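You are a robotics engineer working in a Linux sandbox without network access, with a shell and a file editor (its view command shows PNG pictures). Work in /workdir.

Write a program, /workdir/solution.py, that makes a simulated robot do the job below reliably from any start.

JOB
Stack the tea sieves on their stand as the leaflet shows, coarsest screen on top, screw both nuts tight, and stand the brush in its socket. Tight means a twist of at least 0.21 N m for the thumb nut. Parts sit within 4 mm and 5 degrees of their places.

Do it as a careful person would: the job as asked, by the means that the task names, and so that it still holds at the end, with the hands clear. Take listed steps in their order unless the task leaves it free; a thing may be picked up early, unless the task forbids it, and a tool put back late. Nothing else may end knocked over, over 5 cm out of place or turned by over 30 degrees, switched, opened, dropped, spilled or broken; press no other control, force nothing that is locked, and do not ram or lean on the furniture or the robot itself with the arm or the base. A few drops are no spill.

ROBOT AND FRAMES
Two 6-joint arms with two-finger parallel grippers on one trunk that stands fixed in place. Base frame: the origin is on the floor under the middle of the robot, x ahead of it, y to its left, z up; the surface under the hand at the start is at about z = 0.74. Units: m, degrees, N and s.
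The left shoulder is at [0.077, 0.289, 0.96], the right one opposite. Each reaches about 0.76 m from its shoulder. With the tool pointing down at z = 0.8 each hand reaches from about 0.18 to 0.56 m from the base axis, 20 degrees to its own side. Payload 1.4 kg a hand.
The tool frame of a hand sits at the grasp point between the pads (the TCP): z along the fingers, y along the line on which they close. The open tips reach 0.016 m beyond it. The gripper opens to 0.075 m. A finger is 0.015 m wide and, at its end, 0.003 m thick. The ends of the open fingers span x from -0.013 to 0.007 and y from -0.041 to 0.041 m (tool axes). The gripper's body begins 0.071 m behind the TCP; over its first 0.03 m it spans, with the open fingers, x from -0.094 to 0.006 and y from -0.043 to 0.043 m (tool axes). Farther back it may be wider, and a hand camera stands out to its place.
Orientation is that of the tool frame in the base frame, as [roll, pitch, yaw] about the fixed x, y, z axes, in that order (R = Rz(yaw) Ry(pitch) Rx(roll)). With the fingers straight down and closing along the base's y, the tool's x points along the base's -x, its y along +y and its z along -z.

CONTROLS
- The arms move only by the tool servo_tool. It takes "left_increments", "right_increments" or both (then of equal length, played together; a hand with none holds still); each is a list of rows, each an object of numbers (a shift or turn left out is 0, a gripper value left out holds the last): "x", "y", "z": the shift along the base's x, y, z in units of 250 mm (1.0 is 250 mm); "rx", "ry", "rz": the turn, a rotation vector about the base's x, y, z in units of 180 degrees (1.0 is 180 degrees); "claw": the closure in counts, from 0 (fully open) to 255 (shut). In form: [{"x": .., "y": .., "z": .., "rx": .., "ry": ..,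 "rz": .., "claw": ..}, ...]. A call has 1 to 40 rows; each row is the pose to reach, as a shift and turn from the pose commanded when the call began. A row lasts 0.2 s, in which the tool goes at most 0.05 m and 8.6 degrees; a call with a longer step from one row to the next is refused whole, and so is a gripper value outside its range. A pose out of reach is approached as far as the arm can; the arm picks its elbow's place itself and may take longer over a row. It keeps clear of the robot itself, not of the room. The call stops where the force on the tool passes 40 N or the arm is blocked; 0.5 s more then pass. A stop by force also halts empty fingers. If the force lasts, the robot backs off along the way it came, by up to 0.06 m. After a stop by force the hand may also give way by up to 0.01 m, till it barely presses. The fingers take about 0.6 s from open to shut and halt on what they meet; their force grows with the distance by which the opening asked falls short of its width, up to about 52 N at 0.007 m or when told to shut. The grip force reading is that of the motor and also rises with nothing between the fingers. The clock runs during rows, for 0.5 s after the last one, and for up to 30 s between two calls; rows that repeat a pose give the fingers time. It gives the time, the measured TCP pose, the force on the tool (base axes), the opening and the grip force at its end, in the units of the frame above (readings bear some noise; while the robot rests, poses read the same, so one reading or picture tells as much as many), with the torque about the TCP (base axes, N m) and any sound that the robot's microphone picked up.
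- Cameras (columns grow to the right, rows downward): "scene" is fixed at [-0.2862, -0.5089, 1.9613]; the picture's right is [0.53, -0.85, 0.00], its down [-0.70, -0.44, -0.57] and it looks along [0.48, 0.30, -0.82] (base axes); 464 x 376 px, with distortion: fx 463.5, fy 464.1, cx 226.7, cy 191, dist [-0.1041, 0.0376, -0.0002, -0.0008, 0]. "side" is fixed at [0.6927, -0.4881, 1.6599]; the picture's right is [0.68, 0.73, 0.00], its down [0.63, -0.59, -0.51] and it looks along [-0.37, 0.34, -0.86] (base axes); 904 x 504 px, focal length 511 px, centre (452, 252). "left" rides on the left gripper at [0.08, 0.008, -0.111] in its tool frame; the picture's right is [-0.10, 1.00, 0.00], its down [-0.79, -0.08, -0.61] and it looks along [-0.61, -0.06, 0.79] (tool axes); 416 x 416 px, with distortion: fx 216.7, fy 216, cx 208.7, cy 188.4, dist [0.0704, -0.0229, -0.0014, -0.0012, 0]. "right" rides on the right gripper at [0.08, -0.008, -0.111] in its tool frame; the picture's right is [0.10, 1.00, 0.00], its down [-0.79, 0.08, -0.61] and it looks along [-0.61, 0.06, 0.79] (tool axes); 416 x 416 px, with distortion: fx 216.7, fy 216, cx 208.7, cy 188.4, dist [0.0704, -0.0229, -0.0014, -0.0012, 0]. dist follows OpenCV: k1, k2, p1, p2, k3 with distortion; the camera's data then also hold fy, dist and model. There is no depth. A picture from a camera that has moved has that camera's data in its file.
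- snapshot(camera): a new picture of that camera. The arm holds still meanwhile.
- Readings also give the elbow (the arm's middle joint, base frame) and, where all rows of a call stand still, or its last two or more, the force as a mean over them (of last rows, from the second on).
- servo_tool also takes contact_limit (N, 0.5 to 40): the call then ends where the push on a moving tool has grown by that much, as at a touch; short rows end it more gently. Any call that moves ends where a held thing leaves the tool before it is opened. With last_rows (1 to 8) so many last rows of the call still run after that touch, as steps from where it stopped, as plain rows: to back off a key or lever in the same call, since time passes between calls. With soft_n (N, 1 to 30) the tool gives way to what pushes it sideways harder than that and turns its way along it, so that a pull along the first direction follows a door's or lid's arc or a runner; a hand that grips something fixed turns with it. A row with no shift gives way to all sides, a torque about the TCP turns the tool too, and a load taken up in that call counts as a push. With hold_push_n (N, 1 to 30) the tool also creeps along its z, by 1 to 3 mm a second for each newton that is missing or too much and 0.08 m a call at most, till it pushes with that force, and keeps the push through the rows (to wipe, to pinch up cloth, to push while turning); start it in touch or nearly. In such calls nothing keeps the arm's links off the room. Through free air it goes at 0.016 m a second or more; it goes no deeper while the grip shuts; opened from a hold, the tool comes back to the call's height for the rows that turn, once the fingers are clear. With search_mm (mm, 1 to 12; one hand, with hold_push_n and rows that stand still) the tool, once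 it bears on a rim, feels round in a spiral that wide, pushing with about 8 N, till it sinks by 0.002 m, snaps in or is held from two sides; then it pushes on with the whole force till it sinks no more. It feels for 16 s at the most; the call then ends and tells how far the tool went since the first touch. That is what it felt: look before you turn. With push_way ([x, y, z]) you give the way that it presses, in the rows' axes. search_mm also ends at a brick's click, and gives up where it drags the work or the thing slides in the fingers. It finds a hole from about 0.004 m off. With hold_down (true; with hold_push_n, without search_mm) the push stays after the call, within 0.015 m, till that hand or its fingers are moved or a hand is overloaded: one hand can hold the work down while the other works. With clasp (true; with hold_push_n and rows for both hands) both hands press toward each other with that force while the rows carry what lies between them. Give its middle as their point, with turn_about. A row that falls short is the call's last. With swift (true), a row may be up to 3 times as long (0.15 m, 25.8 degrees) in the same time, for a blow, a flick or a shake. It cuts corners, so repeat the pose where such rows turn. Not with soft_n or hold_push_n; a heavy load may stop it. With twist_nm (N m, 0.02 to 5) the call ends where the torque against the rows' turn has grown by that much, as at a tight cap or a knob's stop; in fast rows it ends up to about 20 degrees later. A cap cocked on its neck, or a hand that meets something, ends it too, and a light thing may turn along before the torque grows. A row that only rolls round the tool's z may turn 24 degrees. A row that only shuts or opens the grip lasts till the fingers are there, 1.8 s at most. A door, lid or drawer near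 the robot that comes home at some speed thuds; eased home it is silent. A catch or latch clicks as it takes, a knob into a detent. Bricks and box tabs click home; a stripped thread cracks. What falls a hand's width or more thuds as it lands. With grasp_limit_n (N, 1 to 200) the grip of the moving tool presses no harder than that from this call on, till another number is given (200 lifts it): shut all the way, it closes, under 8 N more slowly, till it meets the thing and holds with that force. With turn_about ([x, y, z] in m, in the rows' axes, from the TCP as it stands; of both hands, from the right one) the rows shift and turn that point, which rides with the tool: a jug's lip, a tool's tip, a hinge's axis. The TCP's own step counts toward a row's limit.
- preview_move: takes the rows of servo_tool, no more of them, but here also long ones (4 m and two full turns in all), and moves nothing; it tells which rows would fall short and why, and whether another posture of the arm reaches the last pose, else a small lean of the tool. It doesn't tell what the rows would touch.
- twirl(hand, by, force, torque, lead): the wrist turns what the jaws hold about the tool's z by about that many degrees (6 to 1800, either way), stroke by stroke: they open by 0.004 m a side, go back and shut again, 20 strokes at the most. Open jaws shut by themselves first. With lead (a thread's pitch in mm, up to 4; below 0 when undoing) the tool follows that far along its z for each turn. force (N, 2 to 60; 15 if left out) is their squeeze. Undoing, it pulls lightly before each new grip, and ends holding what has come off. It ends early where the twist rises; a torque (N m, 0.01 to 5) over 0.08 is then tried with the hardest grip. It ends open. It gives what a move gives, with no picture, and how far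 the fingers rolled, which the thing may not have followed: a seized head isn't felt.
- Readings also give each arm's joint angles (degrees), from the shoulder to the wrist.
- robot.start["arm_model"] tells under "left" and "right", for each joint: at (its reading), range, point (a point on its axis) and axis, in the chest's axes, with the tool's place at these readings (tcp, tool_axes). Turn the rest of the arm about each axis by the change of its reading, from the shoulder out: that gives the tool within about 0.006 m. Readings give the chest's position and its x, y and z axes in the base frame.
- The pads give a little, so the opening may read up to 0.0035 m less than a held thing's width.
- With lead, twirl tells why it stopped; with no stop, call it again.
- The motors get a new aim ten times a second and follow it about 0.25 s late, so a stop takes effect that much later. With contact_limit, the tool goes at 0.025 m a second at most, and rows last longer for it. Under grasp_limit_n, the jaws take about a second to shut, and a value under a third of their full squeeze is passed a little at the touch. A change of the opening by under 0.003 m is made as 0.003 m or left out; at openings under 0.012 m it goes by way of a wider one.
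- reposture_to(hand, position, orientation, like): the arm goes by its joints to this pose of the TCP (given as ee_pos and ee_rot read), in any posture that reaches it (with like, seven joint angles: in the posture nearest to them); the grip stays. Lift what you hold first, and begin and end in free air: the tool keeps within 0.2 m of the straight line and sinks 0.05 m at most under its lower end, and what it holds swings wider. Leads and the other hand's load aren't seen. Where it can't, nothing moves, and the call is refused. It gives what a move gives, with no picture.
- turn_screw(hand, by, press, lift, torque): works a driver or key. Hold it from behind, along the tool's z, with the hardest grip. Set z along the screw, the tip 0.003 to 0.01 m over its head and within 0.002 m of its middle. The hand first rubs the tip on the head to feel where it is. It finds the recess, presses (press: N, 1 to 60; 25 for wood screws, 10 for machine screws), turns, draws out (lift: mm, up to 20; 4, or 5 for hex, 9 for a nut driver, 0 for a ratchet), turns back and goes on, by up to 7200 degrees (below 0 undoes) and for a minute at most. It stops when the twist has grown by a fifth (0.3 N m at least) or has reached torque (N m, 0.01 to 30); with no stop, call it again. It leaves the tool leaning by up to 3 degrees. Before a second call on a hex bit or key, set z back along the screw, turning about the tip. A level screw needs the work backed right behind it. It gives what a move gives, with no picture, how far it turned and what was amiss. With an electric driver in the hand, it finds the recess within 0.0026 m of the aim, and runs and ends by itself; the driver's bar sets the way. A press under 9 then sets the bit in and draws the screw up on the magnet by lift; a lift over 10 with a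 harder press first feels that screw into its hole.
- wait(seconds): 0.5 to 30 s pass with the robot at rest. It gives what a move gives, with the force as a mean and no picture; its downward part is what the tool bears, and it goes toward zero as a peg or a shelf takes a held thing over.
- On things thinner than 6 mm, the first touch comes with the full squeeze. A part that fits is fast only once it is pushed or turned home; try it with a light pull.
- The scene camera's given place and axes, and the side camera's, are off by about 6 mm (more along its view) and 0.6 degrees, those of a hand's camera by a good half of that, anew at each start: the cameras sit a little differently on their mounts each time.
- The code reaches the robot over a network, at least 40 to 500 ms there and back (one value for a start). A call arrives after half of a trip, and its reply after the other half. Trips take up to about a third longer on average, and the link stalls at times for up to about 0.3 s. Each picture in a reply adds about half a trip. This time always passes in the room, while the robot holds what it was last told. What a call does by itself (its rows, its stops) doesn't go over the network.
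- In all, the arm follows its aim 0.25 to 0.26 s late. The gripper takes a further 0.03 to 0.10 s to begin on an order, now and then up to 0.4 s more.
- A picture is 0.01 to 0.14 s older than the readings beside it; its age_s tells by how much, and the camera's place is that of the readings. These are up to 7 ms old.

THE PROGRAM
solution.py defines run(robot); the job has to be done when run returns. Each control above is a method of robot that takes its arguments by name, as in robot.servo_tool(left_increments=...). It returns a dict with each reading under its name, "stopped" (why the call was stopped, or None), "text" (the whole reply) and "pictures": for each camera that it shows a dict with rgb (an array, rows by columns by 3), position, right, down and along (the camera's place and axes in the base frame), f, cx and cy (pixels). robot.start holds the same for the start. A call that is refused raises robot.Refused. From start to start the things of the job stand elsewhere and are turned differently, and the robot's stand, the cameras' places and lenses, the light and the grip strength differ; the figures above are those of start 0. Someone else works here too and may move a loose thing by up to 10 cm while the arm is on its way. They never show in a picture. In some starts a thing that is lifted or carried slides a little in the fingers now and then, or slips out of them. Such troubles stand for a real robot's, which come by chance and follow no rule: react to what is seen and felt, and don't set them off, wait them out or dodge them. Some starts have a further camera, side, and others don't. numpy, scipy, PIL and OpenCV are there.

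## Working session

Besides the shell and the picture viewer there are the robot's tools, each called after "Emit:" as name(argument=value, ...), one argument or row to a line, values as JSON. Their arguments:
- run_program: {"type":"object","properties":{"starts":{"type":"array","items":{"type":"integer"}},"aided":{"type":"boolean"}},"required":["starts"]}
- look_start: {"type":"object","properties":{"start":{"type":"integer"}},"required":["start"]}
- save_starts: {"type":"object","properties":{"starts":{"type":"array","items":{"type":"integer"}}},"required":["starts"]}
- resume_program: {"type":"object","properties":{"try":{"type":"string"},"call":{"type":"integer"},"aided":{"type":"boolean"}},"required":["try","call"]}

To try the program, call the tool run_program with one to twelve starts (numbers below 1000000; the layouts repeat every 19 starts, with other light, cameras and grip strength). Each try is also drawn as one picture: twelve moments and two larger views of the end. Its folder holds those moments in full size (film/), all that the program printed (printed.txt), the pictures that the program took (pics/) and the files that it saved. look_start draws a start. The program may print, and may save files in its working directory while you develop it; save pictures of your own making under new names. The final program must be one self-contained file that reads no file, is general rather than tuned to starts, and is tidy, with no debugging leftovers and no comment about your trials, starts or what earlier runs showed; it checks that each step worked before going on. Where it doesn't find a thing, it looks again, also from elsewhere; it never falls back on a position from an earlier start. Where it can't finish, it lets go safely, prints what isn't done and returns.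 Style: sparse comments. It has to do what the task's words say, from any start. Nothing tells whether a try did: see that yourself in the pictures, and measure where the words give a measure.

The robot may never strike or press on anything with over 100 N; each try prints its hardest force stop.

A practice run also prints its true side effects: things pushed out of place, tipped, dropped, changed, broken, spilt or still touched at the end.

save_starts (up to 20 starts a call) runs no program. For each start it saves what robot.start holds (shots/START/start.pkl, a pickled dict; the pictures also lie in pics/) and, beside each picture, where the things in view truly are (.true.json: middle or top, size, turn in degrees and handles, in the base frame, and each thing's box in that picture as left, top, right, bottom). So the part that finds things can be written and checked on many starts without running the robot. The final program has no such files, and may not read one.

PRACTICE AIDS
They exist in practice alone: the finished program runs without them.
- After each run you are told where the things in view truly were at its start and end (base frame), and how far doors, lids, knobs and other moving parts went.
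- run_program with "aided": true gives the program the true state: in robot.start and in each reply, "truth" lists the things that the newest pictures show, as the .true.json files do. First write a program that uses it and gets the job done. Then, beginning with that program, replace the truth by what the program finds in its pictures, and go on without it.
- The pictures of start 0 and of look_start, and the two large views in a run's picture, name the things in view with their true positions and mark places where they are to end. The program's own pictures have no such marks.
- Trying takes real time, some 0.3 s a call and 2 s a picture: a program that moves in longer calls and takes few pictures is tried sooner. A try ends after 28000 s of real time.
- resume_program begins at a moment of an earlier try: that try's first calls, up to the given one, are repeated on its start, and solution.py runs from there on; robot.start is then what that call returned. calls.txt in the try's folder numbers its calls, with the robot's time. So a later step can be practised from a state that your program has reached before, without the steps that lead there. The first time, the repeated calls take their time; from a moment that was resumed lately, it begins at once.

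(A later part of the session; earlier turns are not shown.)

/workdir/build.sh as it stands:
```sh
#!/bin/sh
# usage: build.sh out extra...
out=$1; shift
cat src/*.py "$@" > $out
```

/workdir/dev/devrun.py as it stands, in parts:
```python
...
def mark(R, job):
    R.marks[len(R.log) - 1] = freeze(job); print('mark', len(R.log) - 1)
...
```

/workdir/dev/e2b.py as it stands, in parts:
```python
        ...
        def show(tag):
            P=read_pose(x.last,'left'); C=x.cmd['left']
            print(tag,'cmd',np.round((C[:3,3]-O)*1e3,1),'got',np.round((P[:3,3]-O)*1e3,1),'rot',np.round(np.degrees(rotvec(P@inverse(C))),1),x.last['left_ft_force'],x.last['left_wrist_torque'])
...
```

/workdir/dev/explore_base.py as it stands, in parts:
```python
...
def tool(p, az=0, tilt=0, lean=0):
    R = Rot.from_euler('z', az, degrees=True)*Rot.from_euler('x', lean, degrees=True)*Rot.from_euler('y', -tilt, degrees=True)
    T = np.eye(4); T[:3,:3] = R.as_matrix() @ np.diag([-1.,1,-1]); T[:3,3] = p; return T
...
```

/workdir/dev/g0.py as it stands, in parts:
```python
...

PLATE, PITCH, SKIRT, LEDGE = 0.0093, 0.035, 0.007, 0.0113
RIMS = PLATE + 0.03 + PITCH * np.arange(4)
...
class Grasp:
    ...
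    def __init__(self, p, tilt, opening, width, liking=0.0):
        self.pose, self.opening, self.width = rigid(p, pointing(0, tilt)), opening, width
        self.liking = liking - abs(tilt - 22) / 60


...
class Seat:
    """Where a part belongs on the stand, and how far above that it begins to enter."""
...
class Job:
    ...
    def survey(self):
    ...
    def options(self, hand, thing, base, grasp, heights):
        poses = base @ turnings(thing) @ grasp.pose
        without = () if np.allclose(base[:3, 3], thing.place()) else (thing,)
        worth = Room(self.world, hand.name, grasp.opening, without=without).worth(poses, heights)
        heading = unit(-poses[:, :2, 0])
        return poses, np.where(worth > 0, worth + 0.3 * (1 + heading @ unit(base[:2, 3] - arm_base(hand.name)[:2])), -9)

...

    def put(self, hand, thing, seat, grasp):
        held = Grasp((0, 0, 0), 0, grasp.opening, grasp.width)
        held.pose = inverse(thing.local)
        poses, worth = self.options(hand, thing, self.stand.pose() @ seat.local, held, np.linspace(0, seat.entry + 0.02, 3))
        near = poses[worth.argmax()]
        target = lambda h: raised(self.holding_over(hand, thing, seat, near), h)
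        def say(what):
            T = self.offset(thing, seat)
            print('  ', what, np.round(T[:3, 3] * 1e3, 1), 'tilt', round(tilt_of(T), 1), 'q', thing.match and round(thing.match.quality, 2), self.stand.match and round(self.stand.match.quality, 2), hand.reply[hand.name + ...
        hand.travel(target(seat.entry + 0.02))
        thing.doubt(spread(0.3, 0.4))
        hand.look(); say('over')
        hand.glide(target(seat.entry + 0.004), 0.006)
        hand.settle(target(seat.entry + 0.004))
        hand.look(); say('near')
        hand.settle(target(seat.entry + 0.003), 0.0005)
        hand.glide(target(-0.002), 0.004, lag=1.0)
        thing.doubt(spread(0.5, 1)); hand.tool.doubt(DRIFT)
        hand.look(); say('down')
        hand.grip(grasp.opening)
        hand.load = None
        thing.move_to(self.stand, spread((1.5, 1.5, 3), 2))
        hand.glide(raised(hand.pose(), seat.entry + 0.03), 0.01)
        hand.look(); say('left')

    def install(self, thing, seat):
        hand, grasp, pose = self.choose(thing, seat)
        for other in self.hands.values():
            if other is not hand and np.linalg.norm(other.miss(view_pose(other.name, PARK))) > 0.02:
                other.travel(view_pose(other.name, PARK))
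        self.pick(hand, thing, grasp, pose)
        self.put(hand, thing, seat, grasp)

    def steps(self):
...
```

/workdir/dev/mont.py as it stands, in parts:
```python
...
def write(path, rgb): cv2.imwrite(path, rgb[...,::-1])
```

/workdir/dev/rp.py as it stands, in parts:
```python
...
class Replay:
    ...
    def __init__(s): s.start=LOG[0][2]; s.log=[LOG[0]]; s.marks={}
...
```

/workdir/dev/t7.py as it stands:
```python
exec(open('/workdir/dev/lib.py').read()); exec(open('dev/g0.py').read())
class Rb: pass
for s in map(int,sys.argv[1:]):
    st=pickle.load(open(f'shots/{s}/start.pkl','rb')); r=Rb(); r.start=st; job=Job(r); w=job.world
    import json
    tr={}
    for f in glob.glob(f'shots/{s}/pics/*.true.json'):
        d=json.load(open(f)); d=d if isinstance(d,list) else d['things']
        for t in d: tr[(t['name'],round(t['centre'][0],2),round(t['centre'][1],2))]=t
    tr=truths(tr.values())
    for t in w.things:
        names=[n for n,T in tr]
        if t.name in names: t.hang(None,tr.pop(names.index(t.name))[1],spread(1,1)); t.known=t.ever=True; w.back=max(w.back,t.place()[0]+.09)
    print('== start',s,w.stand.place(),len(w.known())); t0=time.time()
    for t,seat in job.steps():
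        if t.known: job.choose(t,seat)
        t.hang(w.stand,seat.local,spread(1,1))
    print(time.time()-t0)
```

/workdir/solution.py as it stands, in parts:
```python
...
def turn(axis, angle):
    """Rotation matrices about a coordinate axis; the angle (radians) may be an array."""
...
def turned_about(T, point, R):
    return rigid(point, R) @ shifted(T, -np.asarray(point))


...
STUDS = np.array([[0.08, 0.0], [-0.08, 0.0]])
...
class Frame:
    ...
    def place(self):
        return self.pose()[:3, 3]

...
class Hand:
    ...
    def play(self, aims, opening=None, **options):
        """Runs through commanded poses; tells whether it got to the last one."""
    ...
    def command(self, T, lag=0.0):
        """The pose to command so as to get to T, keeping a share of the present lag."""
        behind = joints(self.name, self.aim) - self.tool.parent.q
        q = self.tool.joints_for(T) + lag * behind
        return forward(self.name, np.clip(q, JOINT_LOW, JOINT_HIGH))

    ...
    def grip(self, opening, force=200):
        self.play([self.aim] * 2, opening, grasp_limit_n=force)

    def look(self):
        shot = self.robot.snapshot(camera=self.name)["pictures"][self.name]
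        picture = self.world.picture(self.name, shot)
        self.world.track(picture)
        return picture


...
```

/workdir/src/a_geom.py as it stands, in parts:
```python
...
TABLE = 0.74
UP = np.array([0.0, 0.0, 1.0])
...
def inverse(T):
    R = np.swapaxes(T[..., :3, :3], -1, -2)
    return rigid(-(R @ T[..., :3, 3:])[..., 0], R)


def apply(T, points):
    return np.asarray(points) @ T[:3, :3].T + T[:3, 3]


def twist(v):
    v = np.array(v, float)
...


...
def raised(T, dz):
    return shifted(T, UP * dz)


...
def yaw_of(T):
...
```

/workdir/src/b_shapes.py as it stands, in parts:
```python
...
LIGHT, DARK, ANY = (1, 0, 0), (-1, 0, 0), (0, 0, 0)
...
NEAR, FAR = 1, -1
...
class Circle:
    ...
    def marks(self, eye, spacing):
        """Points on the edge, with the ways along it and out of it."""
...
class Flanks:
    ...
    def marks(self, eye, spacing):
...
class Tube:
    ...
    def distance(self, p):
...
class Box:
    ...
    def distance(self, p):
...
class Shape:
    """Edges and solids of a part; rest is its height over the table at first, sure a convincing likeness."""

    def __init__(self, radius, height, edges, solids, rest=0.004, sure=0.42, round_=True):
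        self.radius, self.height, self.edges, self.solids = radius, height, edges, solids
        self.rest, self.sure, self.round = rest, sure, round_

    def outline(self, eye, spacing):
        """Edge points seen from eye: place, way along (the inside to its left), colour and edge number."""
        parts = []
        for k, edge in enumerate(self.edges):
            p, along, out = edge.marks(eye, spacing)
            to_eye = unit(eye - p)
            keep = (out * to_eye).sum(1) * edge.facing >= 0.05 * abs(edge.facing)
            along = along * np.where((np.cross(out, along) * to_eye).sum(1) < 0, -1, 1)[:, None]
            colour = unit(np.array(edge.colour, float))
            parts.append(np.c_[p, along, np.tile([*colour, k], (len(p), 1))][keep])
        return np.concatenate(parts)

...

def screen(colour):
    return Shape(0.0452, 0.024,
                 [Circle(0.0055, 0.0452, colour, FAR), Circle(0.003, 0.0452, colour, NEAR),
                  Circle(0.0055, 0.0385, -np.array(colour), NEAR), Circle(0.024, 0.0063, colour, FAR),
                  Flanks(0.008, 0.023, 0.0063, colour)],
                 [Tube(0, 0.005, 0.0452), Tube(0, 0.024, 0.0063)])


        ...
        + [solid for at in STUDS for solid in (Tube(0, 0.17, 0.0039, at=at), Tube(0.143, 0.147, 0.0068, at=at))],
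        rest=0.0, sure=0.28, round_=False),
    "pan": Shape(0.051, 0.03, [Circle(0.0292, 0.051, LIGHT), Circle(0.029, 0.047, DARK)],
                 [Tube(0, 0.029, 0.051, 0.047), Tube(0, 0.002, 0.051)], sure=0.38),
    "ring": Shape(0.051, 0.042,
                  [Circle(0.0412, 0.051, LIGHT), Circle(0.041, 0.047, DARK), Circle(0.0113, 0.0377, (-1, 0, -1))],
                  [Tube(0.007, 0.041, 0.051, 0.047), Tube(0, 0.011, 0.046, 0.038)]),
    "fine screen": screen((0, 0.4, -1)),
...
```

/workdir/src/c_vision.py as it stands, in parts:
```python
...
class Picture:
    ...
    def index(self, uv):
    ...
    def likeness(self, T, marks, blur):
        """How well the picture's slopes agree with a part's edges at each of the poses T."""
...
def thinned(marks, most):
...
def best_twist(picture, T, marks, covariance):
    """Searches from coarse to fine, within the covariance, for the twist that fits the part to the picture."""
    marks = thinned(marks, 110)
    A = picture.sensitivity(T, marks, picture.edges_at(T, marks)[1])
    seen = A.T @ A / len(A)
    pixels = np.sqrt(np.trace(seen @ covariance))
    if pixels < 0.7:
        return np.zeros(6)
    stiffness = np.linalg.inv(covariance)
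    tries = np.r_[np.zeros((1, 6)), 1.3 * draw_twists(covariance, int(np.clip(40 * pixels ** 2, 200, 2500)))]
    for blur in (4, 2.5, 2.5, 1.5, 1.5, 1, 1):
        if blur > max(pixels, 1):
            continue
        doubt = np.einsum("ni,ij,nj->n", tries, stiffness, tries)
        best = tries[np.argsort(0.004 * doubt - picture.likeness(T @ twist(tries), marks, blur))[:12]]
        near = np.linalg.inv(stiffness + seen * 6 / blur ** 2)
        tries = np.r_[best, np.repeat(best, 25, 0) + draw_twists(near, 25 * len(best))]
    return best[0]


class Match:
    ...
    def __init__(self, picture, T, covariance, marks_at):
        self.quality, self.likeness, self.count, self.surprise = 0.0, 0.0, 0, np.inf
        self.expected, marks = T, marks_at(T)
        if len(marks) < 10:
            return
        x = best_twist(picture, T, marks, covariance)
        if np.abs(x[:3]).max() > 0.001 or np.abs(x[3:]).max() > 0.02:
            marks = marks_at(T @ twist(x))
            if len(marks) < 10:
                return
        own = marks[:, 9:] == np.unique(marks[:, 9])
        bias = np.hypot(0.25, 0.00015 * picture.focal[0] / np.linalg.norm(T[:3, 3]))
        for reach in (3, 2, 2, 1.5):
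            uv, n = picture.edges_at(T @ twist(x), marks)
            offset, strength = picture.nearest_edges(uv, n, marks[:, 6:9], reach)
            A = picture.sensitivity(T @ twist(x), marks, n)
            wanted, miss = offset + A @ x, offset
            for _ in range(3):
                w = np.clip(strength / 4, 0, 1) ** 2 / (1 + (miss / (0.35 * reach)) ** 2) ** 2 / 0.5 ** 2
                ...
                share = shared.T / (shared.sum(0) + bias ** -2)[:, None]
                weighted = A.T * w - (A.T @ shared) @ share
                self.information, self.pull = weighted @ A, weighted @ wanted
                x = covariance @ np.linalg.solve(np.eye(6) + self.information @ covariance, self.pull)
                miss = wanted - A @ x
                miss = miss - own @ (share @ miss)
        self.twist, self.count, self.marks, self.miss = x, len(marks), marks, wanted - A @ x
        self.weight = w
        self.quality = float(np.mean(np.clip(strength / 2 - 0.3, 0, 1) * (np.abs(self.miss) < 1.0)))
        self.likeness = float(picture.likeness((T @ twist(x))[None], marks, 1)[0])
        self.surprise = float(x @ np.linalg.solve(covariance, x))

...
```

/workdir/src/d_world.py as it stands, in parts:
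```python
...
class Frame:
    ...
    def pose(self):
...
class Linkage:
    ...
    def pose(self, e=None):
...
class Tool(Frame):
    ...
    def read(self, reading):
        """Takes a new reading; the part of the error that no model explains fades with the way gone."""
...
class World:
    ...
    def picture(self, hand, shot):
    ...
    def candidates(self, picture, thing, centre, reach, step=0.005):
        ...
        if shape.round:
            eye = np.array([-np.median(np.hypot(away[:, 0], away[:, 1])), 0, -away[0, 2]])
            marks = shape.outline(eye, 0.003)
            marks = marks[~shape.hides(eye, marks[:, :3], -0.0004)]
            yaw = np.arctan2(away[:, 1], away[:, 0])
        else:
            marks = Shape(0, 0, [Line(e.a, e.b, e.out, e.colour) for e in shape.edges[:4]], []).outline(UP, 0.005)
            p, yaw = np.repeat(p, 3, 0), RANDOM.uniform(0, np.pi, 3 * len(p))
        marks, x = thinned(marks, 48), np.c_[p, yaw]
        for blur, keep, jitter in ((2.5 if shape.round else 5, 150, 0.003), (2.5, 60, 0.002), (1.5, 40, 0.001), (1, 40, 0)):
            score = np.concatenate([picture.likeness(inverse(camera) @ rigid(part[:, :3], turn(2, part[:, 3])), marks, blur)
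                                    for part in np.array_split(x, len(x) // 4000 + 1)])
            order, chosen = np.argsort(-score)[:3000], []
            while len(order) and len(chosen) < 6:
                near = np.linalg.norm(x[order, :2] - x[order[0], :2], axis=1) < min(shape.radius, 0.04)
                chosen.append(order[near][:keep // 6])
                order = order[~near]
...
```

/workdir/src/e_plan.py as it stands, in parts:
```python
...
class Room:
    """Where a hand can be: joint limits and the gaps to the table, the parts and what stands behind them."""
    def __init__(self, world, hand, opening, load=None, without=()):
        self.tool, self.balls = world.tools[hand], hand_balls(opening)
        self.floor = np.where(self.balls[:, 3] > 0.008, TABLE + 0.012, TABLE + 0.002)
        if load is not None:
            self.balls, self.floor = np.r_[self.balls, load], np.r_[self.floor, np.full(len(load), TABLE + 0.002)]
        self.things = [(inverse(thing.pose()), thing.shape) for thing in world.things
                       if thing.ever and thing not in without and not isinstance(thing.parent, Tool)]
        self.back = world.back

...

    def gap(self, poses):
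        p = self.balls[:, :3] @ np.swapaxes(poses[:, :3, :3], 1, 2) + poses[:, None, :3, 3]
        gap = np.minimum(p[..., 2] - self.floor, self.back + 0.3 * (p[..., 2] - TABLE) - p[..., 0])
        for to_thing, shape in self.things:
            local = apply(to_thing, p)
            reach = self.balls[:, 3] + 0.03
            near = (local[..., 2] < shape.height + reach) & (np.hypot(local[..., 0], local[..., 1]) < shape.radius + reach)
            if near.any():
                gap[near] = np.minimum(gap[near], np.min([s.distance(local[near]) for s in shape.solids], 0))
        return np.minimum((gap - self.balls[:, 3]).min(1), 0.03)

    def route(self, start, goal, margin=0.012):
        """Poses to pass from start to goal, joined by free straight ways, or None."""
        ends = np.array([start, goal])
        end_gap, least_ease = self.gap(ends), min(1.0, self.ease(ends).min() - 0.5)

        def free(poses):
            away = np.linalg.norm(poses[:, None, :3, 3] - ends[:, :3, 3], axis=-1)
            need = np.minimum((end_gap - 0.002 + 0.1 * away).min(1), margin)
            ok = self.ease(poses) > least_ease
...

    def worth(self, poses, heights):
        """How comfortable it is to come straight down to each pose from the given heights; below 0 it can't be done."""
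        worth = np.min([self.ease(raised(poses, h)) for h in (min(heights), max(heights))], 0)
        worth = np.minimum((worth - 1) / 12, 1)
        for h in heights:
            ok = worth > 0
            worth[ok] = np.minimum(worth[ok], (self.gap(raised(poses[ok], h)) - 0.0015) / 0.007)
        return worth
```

View /workdir/tmp/a.png

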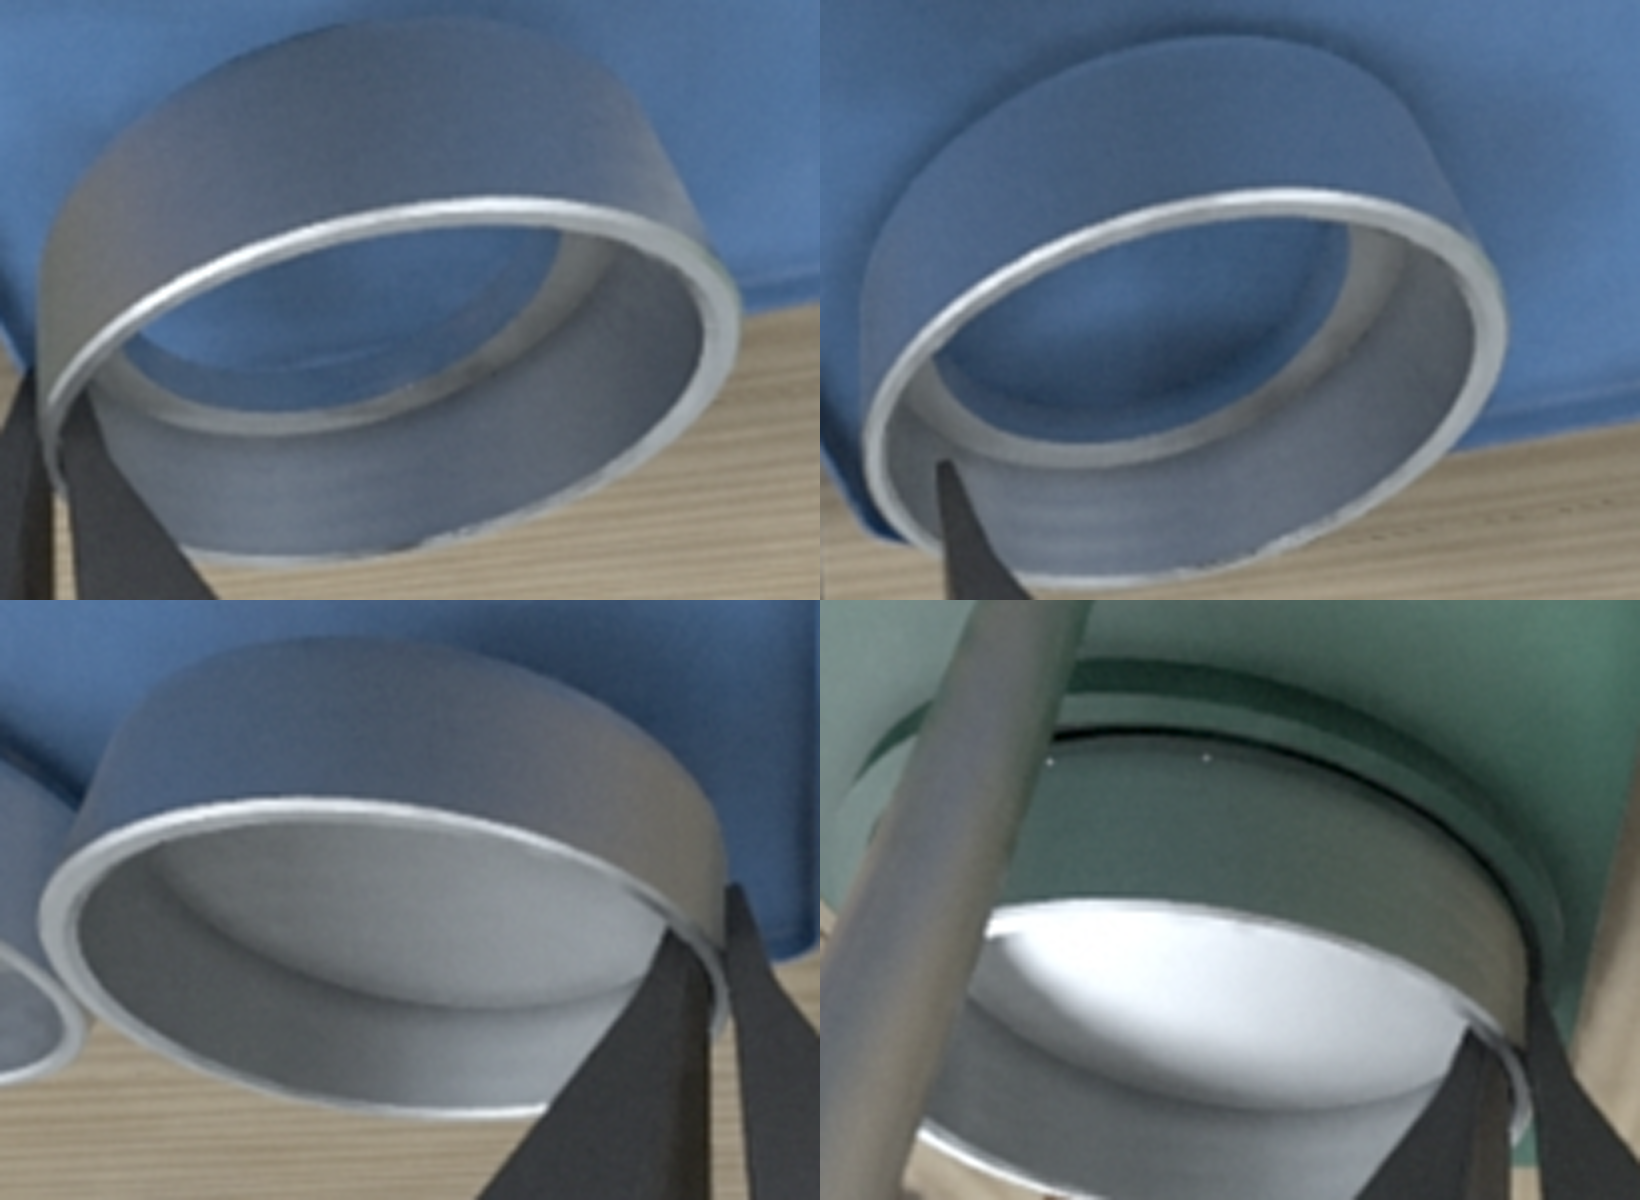

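```bash
cd /workdir; python - <<'EOF'
s=open('/workdir/src/b_shapes.py').read()
s=s.replace('''    def __init__(self, radius, height, edges, solids, rest=0.004, sure=0.42, round_=True):
        self.radius, self.height, self.edges, self.solids = radius, height, edges, solids
''','''    def __init__(self, radius, height, edges, solids, faint=(), rest=0.004, sure=0.42, round_=True):
        self.radius, self.height, self.solids = radius, height, solids
        self.edges, self.clear_edges = [*edges, *faint], len(edges)
''')
s=s.replace('''"""Edge points seen from eye: place, way along (the inside to its left), colour and edge number."""''','''"""Marks seen from eye: place, way along (the inside to its left), colour, edge number, whether it must show."""''')
s=s.replace("np.tile([*colour, k], (len(p), 1))","np.tile([*colour, k, k < self.clear_edges], (len(p), 1))")
s=s.replace('''def screen(colour):''','''def rim(z):
    return [Circle(z - 0.0008, 0.051, LIGHT, NEAR), Circle(z - 0.0002, 0.0506, LIGHT, FAR),
            Circle(z - 0.0002, 0.0474, ANY, NEAR), Circle(z - 0.0008, 0.047, DARK, FAR)]


def screen(colour):''')
s=s.replace('''Shape(0.051, 0.03, [Circle(0.0292, 0.051, LIGHT), Circle(0.029, 0.047, DARK)],
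                 [Tube(0, 0.029, 0.051, 0.047), Tube(0, 0.002, 0.051)], sure=0.38),''','''Shape(0.051, 0.03, rim(0.03), [Tube(0, 0.0295, 0.051, 0.047), Tube(0, 0.002, 0.051)],
                 [Flanks(0.003, 0.027, 0.051, ANY)], sure=0.38),''')
s=s.replace('''Shape(0.051, 0.042,
                  [Circle(0.0412, 0.051, LIGHT), Circle(0.041, 0.047, DARK), Circle(0.0113, 0.0377, (-1, 0, -1))],
                  [Tube(0.007, 0.041, 0.051, 0.047), Tube(0, 0.011, 0.046, 0.038)]),''','''Shape(0.051, 0.042, rim(0.042) + [Circle(0.0113, 0.0377, (-1, 0, -1))],
                  [Tube(0.007, 0.0415, 0.051, 0.047), Tube(0, 0.011, 0.046, 0.038)],
                  [Flanks(0.01, 0.039, 0.051, ANY)]),''')
s=s.replace('''        rest=0.0, sure=0.28''','''        [Circle(0.0143, 0.0565, LIGHT, NEAR), Circle(0.01, 0.0565, DARK, NEAR)], rest=0.0, sure=0.28''')
open('/workdir/src/b_shapes.py','w').write(s)
s=open('/workdir/src/c_vision.py').read()
s=s.replace("    marks = thinned(marks, 110)\n","    marks = thinned(marks[marks[:, 10] > 0], 110)\n")
s=s.replace("        if len(marks) < 10:\n            return\n        x =","        if marks[:, 10].sum() < 10:\n            return\n        x =")
s=s.replace("            if len(marks) < 10:\n","            if marks[:, 10].sum() < 10:\n")
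s=s.replace("own = marks[:, 9:] ==","own = marks[:, 9:10] ==")
s=s.replace('''        self.quality = float(np.mean(np.clip(strength / 2 - 0.3, 0, 1) * (np.abs(self.miss) < 1.0)))
        self.likeness = float(picture.likeness((T @ twist(x))[None], marks, 1)[0])
''','''        clear = marks[:, 10] > 0
        self.quality = float(np.mean((np.clip(strength / 2 - 0.3, 0, 1) * (np.abs(self.miss) < 0.7 + bias))[clear]))
        self.likeness = float(picture.likeness((T @ twist(x))[None], marks[clear], 1)[0])
''')
open('/workdir/src/c_vision.py','w').write(s)
s=open('/workdir/src/d_world.py').read()
s=s.replace("marks, x = thinned(marks, 48), np.c_[p, yaw]","marks, x = thinned(marks[marks[:, 10] > 0], 48), np.c_[p, yaw]")
open('/workdir/src/d_world.py','w').write(s)

s=open('/workdir/src/e_plan.py').read()
a=s.index('    def gap(self'); b=s.index('    def route(')
s=s[:a]+'''    def gaps(self, poses, balls=None):
        """The gap around each ball at each pose, up to 0.03."""
        balls = self.balls if balls is None else balls
        p = balls[:, :3] @ np.swapaxes(poses[:, :3, :3], 1, 2) + poses[:, None, :3, 3]
        floor = TABLE + np.where(balls[:, 3] > 0.008, 0.012, 0.002)
        gap = np.minimum(p[..., 2] - floor, self.back + 0.3 * (p[..., 2] - TABLE) - p[..., 0])
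        for to_thing, shape in self.things:
            local, reach = apply(to_thing, p), balls[:, 3] + 0.03
            near = (local[..., 2] < shape.height + reach) & (np.hypot(local[..., 0], local[..., 1]) < shape.radius + reach)
            if near.any():
                gap[near] = np.minimum(gap[near], np.min([s.distance(local[near]) for s in shape.solids], 0))
        return np.minimum(gap - balls[:, 3], 0.03)

    def gap(self, poses):
        return self.gaps(poses).min(1)

'''+s[b:]
s=s.replace('''        self.floor = np.where(self.balls[:, 3] > 0.008, TABLE + 0.012, TABLE + 0.002)
        if load is not None:
            self.balls, self.floor = np.r_[self.balls, load], np.r_[self.floor, np.full(len(load), TABLE + 0.002)]
''','''        if load is not None:
            self.balls = np.r_[self.balls, load]
''')
a=s.index('    def worth(')
s=s[:a]+'''    def worth(self, poses, heights, watched):
        """How comfortable it is to come straight down to each pose, with a point of the tool's frame in clear sight.

        Below 0 it can't be done."""
        ease = np.min([self.ease(raised(poses, h)) for h in (min(heights), max(heights))], 0)
        worth = np.minimum((ease - 1) / 12, 1)
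        bulk = np.clip(-self.balls[:, 2] / 0.05, 0, 1)
        for h in heights:
            ok = worth > 0
            room = (self.gaps(raised(poses[ok], h)) - 0.0005 - 0.0035 * bulk) / (0.002 + 0.02 * bulk)
            worth[ok] = np.minimum(worth[ok], room.min(1))
        sight = np.linspace(self.tool.camera.local[:3, 3], watched, 9)[:-3]
        ok = worth > 0
        worth[ok] *= 0.4 + 20 * np.maximum(self.gaps(raised(poses[ok], heights[1]), np.c_[sight, np.zeros(6)]).min(1), 0)
        return worth
'''
open('/workdir/src/e_plan.py','w').write(s)
s=open('/workdir/dev/g0.py').read()
s=s.replace(".worth(poses, heights)",".worth(poses, heights, apply(inverse(grasp.pose), UP * thing.shape.height))").replace("PLATE, PITCH, SKIRT, LEDGE = 0.0093","PLATE, PITCH, SKIRT, LEDGE = 0.01")
s=s.replace("        near = poses[worth.argmax()]\n","""        for k in np.argsort(-worth)[:6]:
            near = poses[k]
            if hand.room().route(hand.pose(), raised(near, seat.entry + 0.02)): break
            print('no route', k)
        print('  place az', round(np.degrees(yaw_of(near) - np.pi)) % 360, round(worth[k], 2))
""")
open('/workdir/dev/g0.py','w').write(s)
EOF
cat > tmp/hook.py <<'EOF'
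_route=Room.route
def route(s,a,b,**k):
    r=_route(s,a,b,**k)
    if r is None:
        E=np.array([a,b]); print('NOROUTE',a[:3,3],b[:3,3],np.degrees(yaw_of(a)-np.pi),np.degrees(yaw_of(b)-np.pi),s.gap(E)*1e3,s.ease(E)); print([ (s.gap(raised(b,h)[None])*1e3).round(1).tolist()+s.ease(raised(b,h)[None]).round().tolist() for h in (0,.025,.05,.09,.14,.19)])
    return r
Room.route=route
EOF
HOOK=tmp/hook.py NOPIC=1 OMP_NUM_THREADS=1 python dev/rp.py 006_start0 | tail -3;  OMP_NUM_THREADS=1 python dev/t7.py 0 | head -12
```

```text
NOROUTE [0.45 0.16 0.81] [ 0.43 -0.    0.84] -10.724446436278713 -72.52115218065998 [14.81 14.94] [59.24 43.27]
[[14.9, 43.0], [25.2, 39.0], [22.6, 33.0], [24.2, 25.0], [30.0, 12.0], [30.0, -12.0]]
Trouble no free way for the left hand
== start 0 [0.46 0.01 0.74] 13
pan 3.61 left [-0.01 -0.05  0.03 30.  ]
ring 3.81 left [-0.01 -0.05  0.04 36.  ]
fine screen 3.77 right [-0.01  0.    0.02 36.  ]
ring 3.92 right [-0.01  0.05  0.04 30.  ]
medium screen 3.77 right [-0.01  0.    0.02 36.  ]
ring 4.08 left [-0.01  0.05  0.04 22.  ]
coarse screen 3.82 left [-0.01  0.    0.02 36.  ]
lid 4.08 right [-0.01  0.    0.03 22.  ]
bar 3.76 left [-0.06  0.    0.01 22.  ]
0.793546199798584
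```

```bash
cd /workdir; python - <<'EOF'
s=open('/workdir/src/e_plan.py').read()
s=s.replace("bulk = np.clip(-self.balls[:, 2] / 0.05, 0, 1)","bulk = np.clip((-self.balls[:, 2] - 0.02) / 0.035, 0, 1)")
open('/workdir/src/e_plan.py','w').write(s)
s=open('/workdir/dev/g0.py').read()
s=s.replace("abs(tilt - 22) / 60","abs(tilt - 20) / 40")
s=s.replace("def put(self, hand, thing, seat, grasp):","def put(self, hand, thing, seat, grasp, keep=False):")
s=s.replace("        hand.grip(grasp.opening)\n        hand.load = None","        if keep: return\n        hand.grip(grasp.opening)\n        hand.load = None")
s=s.replace("def install(self, thing, seat):","def install(self, thing, seat, keep=False):").replace("        self.put(hand, thing, seat, grasp)\n","        self.put(hand, thing, seat, grasp, keep)\n        return hand\n")
s=s.replace("hand.reply[hand.name + '_ft_force'])","hand.reply[hand.name + '_ft_force'], truth_near(hand, thing))")
s+='''

def truth_near(hand, thing):
    tr = hand.reply.get('truth') or []
    key = thing.name.split()[0]
    tr = [t for t in tr if key in t['name'] and 'tray' not in t['name']]
    if not tr: return None
    t = min(tr, key=lambda t: np.linalg.norm(np.array(t['centre']) - thing.place() - UP * thing.shape.height / 2))
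    return t['centre'], t['yaw'], t['tilt']
'''
open('/workdir/dev/g0.py','w').write(s)
EOF
cat > dev/m1.py <<'EOF'
def main(R):
    np.set_printoptions(precision=3, suppress=True)
    job = Job(R); job.survey(); t = job.world.things
    if abs(R.start['truth'][0]['centre'][1] - 0.011) < 0.0006:
        for thing, seat in job.steps():
            mark(R, job); job.install(thing, seat)
        mark(R, job); return
    mark(R, job); job.install(t[9], Seat(0.147, 0.023))
    mark(R, job); nut = t[10]; seat = Seat(0.166, 0.004, STUDS[1])
    hand = job.install(nut, seat, keep=True); mark(R, job)
    axis = (job.stand.pose() @ seat.local)[:3, 3]; T0 = hand.pose(); h = hand.name
    def tell(w): print(w, truth_near(hand, nut), hand.reply[h + '_ft_force'], hand.reply[h + '_wrist_torque'], hand.tool.opening, hand.reply['stopped'], [(x['centre'][:2], x['yaw']) for x in hand.reply['truth'] if 'stand' in x['name']], hand.reply.get('sound'))
    arc = lambda a, b, dz: [hand.command(raised(turned_about(T0, axis, turn(2, np.radians(x))), dz)) for x in np.linspace(a, b, int(abs(b - a) / 7) + 2)[1:]]
    hand.play(arc(0, -30, -.002)); tell('first')
    for k in range(8):
        hand.grip(0.04); hand.play(arc(-30, 30, -.001)); tell('  back')
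        hand.grip(0, 15); hand.play(arc(30, -30, -.002)); tell('turn')
    hand.grip(0.04); hand.look(); mark(R, job)
EOF
./build.sh solution.py dev/g0.py dev/devrun.py dev/m1.py; OMP_NUM_THREADS=1 python dev/t7.py 0 12 | head -24
```

```text
== start 0 [0.46 0.01 0.74] 13
pan 3.49 left [-0.01 -0.05  0.03 30.  ]
ring 3.66 left [-0.01 -0.05  0.04 30.  ]
fine screen 3.64 right [-0.01  0.    0.02 22.  ]
ring 3.81 right [-0.01  0.05  0.04 30.  ]
medium screen 3.65 right [-0.01  0.    0.02 22.  ]
ring 4.03 left [-0.01  0.05  0.04 22.  ]
coarse screen 3.66 left [-0.01  0.    0.02 36.  ]
lid 4.03 right [-0.01  0.    0.03 22.  ]
bar 3.71 left [-0.06  0.    0.01 22.  ]
0.7606384754180908
== start 12 [0.46 0.04 0.74] 13
pan 3.48 left [-0.01 -0.05  0.03 30.  ]
ring 3.65 left [-0.01 -0.05  0.04 30.  ]
fine screen 3.64 right [-0.01  0.    0.02 22.  ]
ring 3.84 left [-0.01  0.05  0.04 22.  ]
medium screen 3.65 left [-0.01  0.    0.02 36.  ]
ring 4.03 left [-0.01 -0.05  0.04 22.  ]
coarse screen 3.66 left [-0.01  0.    0.02 36.  ]
lid 4.03 right [-0.01  0.    0.03 22.  ]
bar 3.69 left [-0.06  0.    0.01 22.  ]
0.7194926738739014
```

Emit:
run_program(
  starts=[0,12],
  aided=true,
)

```text
start 0: the program ran to its end; ended at 106 s after 55 calls; force stops 0; side effects: sieve ring2 is still touched; picture: runs/007_start0/film.png
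truly, at the start (base frame, m): sieve stand middle [0.464, 0.011, 0.825], turned -92.0 degrees; catch pan middle [0.451, 0.341, 0.759], turned 90.0 degrees; sieve ring middle [0.319, 0.341, 0.765], turned 90.0 degrees; fine screen middle [0.33, -0.378, 0.756], turned 89.0 degrees; sieve ring middle [0.319, 0.209, 0.765], turned 90.0 degrees; medium screen middle [0.458, -0.255, 0.756], turned 109.0 degrees; sieve ring middle [0.451, 0.209, 0.765], turned 90.0 degrees; coarse screen middle [0.333, -0.252, 0.756], turned 129.0 degrees; sieve lid middle [0.454, -0.38, 0.761], turned 89.0 degrees; clamp bar middle [0.304, -0.043, 0.761], turned -92.0 degrees; screen brush middle [0.245, -0.126, 0.794], turned 88.0 degrees; thumb nut middle [0.252, 0.034, 0.752], turned 88.0 degrees; thumb nut middle [0.25, -0.036, 0.752], turned 88.0 degrees; clamp tray middle [0.279, -0.042, 0.752], turned -92.0 degrees; ring tray middle [0.385, 0.275, 0.746], turned -90.0 degrees; screen tray middle [0.394, -0.317, 0.746], turned -91.0 degrees
truly, at the end (base frame, m): sieve stand middle [0.464, 0.011, 0.825], turned -92.0 degrees; catch pan middle [0.464, 0.011, 0.765], turned 39.0 degrees; sieve ring middle [0.319, 0.341, 0.765], turned 90.0 degrees; fine screen middle [0.33, -0.378, 0.756], turned 89.0 degrees; sieve ring middle [0.319, 0.209, 0.765], turned 90.0 degrees; medium screen middle [0.458, -0.255, 0.756], turned 109.0 degrees; sieve ring middle [0.439, 0.213, 0.794], turned 93.0 degrees; coarse screen middle [0.333, -0.252, 0.756], turned 129.0 degrees; sieve lid middle [0.454, -0.38, 0.761], turned 89.0 degrees; clamp bar middle [0.304, -0.043, 0.761], turned -92.0 degrees; screen brush middle [0.245, -0.126, 0.794], turned 88.0 degrees; thumb nut middle [0.252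, 0.034, 0.752], turned 88.0 degrees; thumb nut middle [0.25, -0.036, 0.752], turned 88.0 degrees; ring tray middle [0.385, 0.275, 0.746], turned -90.0 degrees; clamp tray middle [0.279, -0.042, 0.752], turned -92.0 degrees; screen tray middle [0.394, -0.317, 0.746], turned -91.0 degrees
mark 14
pan 3.48 left [-0.006 -0.049  0.028 30.   ]
  at grasp [ 0.2 -0.1  0.6] True
  held 0.0045 31.2 True 0.79 [ 1.6 -0.5 -0.5] 2.2
no route 22
no route 23
no route 24
no route 21
  place az 307 0.64
   over [-4.1 -7.9 17.9] tilt 1.5 q 0.78 0.85 [-0.7, 0.3, 0.3] ([0.456, 0.016, 0.783], 39.0, 2)
   near [ 1.  -0.3  8.3] tilt 1.4 q 0.8 0.82 [-1.8, 0.9, -1.6] ([0.463, 0.011, 0.774], 39.0, 1)
   down [-4.8 -0.   7.2] tilt 2.6 q 0.81 0.86 [-0.1, -0.9, -0.8] ([0.465, 0.011, 0.771], 39.0, 1)
   left [-1.6 -1.   2.1] tilt 0.6 q 0.91 0.74 [-0.1, 0.2, -2.3] ([0.464, 0.011, 0.765], 39.0, 0)
mark 45
ring 3.66 left [-0.006 -0.049  0.04  30.   ]
  at grasp [-0.3 -0.6  0.7] True
  held 0.0046 31.0 True 0.74 [ 2.7 -0.5 -1. ] 2.2
no route 23
no route 24
no route 25
no route 22
no route 26
no route 21
  place az 256 0.62
Traceback (most recent call last):
  File "solution.py", line 1223, in run
    try: main(R)
         ~~~~^^^
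  File "solution.py", line 1236, in main
    mark(R, job); job.install(thing, seat)
                  ~~~~~~~~~~~^^^^^^^^^^^^^
  File "solution.py", line 1177, in install
    self.put(hand, thing, seat, grasp, keep)
    ~~~~~~~~^^^^^^^^^^^^^^^^^^^^^^^^^^^^^^^^
  File "solution.py", line 1154, in put
    hand.travel(target(seat.entry + 0.02))
    ~~~~~~~~~~~^^^^^^^^^^^^^^^^^^^^^^^^^^^
  File "solution.py", line 997, in travel
    raise Trouble("no free way for the %s hand" % self.name)
<run_path>.Trouble: no free way for the left hand
calls 55 real 178

start 12: the program ran to its end; ended at 197 s after 109 calls; force stops 0; side effects: none; picture: runs/007_start12/film.png
truly, at the start (base frame, m): sieve stand middle [0.458, 0.045, 0.825], turned -92.0 degrees; catch pan middle [0.456, 0.385, 0.759], turned 88.0 degrees; sieve ring middle [0.324, 0.391, 0.765], turned 88.0 degrees; fine screen middle [0.318, -0.322, 0.756], turned 90.0 degrees; sieve ring middle [0.319, 0.259, 0.765], turned 88.0 degrees; medium screen middle [0.444, -0.197, 0.756], turned 110.0 degrees; sieve ring middle [0.451, 0.254, 0.765], turned 88.0 degrees; coarse screen middle [0.318, -0.196, 0.756], turned 130.0 degrees; sieve lid middle [0.442, -0.321, 0.761], turned 90.0 degrees; clamp bar middle [0.31, 0.04, 0.761], turned -90.0 degrees; screen brush middle [0.254, -0.045, 0.794], turned 90.0 degrees; thumb nut middle [0.255, 0.115, 0.752], turned 90.0 degrees; thumb nut middle [0.255, 0.045, 0.752], turned 90.0 degrees; ring tray middle [0.387, 0.322, 0.746], turned -92.0 degrees; clamp tray middle [0.285, 0.04, 0.752], turned -90.0 degrees; screen tray middle [0.381, -0.259, 0.746], turned -90.0 degrees
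truly, at the end (base frame, m): sieve stand middle [0.458, 0.045, 0.825], turned -92.0 degrees; catch pan middle [0.456, 0.385, 0.759], turned 88.0 degrees; sieve ring middle [0.324, 0.391, 0.765], turned 88.0 degrees; fine screen middle [0.318, -0.322, 0.756], turned 90.0 degrees; sieve ring middle [0.319, 0.259, 0.765], turned 88.0 degrees; medium screen middle [0.444, -0.197, 0.756], turned 110.0 degrees; sieve ring middle [0.45, 0.254, 0.765], turned 88.0 degrees; coarse screen middle [0.318, -0.196, 0.756], turned 130.0 degrees; sieve lid middle [0.442, -0.321, 0.761], turned 90.0 degrees; clamp bar middle [0.476, 0.111, 0.775], turned -90.0 degrees; screen brush middle [0.252, -0.046, 0.794], turned 91.0 degrees; thumb nut middle [0.252, 0.114, 0.752], turned 90.0 degrees; thumb nut middle [0.252, 0.044, 0.752], turned 91.0 degrees; clamp tray middle [0.282, 0.039, 0.752], turned -89.0 degrees; ring tray middle [0.387, 0.322, 0.746], turned -92.0 degrees; screen tray middle [0.381, -0.259, 0.746], turned -90.0 degrees
.476, 0.111, 0.775], -90.0, 91)
mark 50
nut 3.97 left [-0.005  0.     0.02  22.   ]
  at grasp [ -0.5   0.3 -29.4] False
  held 0.0 4.1 False 0.06 [0. 0. 0.] 2.0
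  place az 338 1.6
   over [ 1.8  0.5 22.2] tilt 0.7 q 0.01 0.79 [-1.6, -0.2, -0.9] ([0.252, 0.114, 0.752], 90.0, 0)
   near [ 0.  -0.3  5.9] tilt 0.3 q 0.06 0.81 [1.7, -2.3, 0.1] ([0.252, 0.114, 0.752], 90.0, 0)
   down [-1.  -0.9 -2.9] tilt 0.3 q 0.05 0.8 [1.4, -0.2, 0.5] ([0.252, 0.114, 0.752], 90.0, 0)
mark 74
first ([0.252, 0.114, 0.752], 90.0, 0) [-5.8, 0.8, -2.4] [0.03, -0.04, 0.08] 0.0 None [([0.458, 0.045], -92.0)] None
  back ([0.252, 0.114, 0.752], 90.0, 0) [6.6, -3.2, 1.7] [0.08, 0.06, 0.06] 0.0399 None [([0.458, 0.045], -92.0)] None
turn ([0.252, 0.114, 0.752], 90.0, 0) [-1.4, -1.0, -0.4] [0.04, 0.0, 0.09] 0.0 None [([0.458, 0.045], -92.0)] None
  back ([0.252, 0.114, 0.752], 90.0, 0) [-5.2, 2.9, -2.8] [-0.07, -0.05, -0.07] 0.0399 None [([0.458, 0.045], -92.0)] None
turn ([0.252, 0.114, 0.752], 90.0, 0) [0.1, -1.2, 0.4] [0.01, 0.0, 0.04] 0.0 None [([0.458, 0.045], -92.0)] None
  back ([0.252, 0.114, 0.752], 90.0, 0) [1.5, 0.5, -0.4] [-0.03, 0.04, -0.11] 0.0399 None [([0.458, 0.045], -92.0)] None
turn ([0.252, 0.114, 0.752], 90.0, 0) [1.5, 0.1, 1.4] [0.02, 0.01, 0.1] 0.0 None [([0.458, 0.045], -92.0)] None
  back ([0.252, 0.114, 0.752], 90.0, 0) [7.7, -2.6, 1.8] [0.01, 0.08, -0.11] 0.0399 None [([0.458, 0.045], -92.0)] None
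turn ([0.252, 0.114, 0.752], 90.0, 0) [1.9, -0.8, 1.4] [0.05, 0.03, 0.08] 0.0 None [([0.458, 0.045], -92.0)] None
  back ([0.252, 0.114, 0.752], 90.0, 0) [7.9, -3.4, 2.1] [0.0, 0.15, -0.1] 0.0399 None [([0.458, 0.045], -92.0)] None
turn ([0.252, 0.114, 0.752], 90.0, 0) [3.9, -0.7, 1.3] [0.05, 0.1, 0.0] 0.0 None [([0.458, 0.045], -92.0)] None
  back ([0.252, 0.114, 0.752], 90.0, 0) [-3.0, 2.3, -0.9] [-0.06, 0.01, -0.1] 0.0399 None [([0.458, 0.045], -92.0)] None
turn ([0.252, 0.114, 0.752], 90.0, 0) [-4.3, 0.9, -1.6] [0.0, -0.08, 0.11] 0.0 None [([0.458, 0.045], -92.0)] None
  back ([0.252, 0.114, 0.752], 90.0, 0) [0.5, 0.4, -0.1] [-0.05, 0.04, -0.09] 0.0399 None [([0.458, 0.045], -92.0)] None
turn ([0.252, 0.114, 0.752], 90.0, 0) [-9.7, 2.5, -2.5] [0.05, -0.12, 0.02] 0.0 None [([0.458, 0.045], -92.0)] None
  back ([0.252, 0.114, 0.752], 90.0, 0) [-2.8, 2.1, -0.9] [-0.04, -0.04, -0.1] 0.0399 None [([0.458, 0.045], -92.0)] None
turn ([0.252, 0.114, 0.752], 90.0, 0) [1.9, -2.1, 0.9] [-0.02, 0.01, 0.07] 0.0 None [([0.458, 0.045], -92.0)] None
mark 109
calls 109 real 232
```

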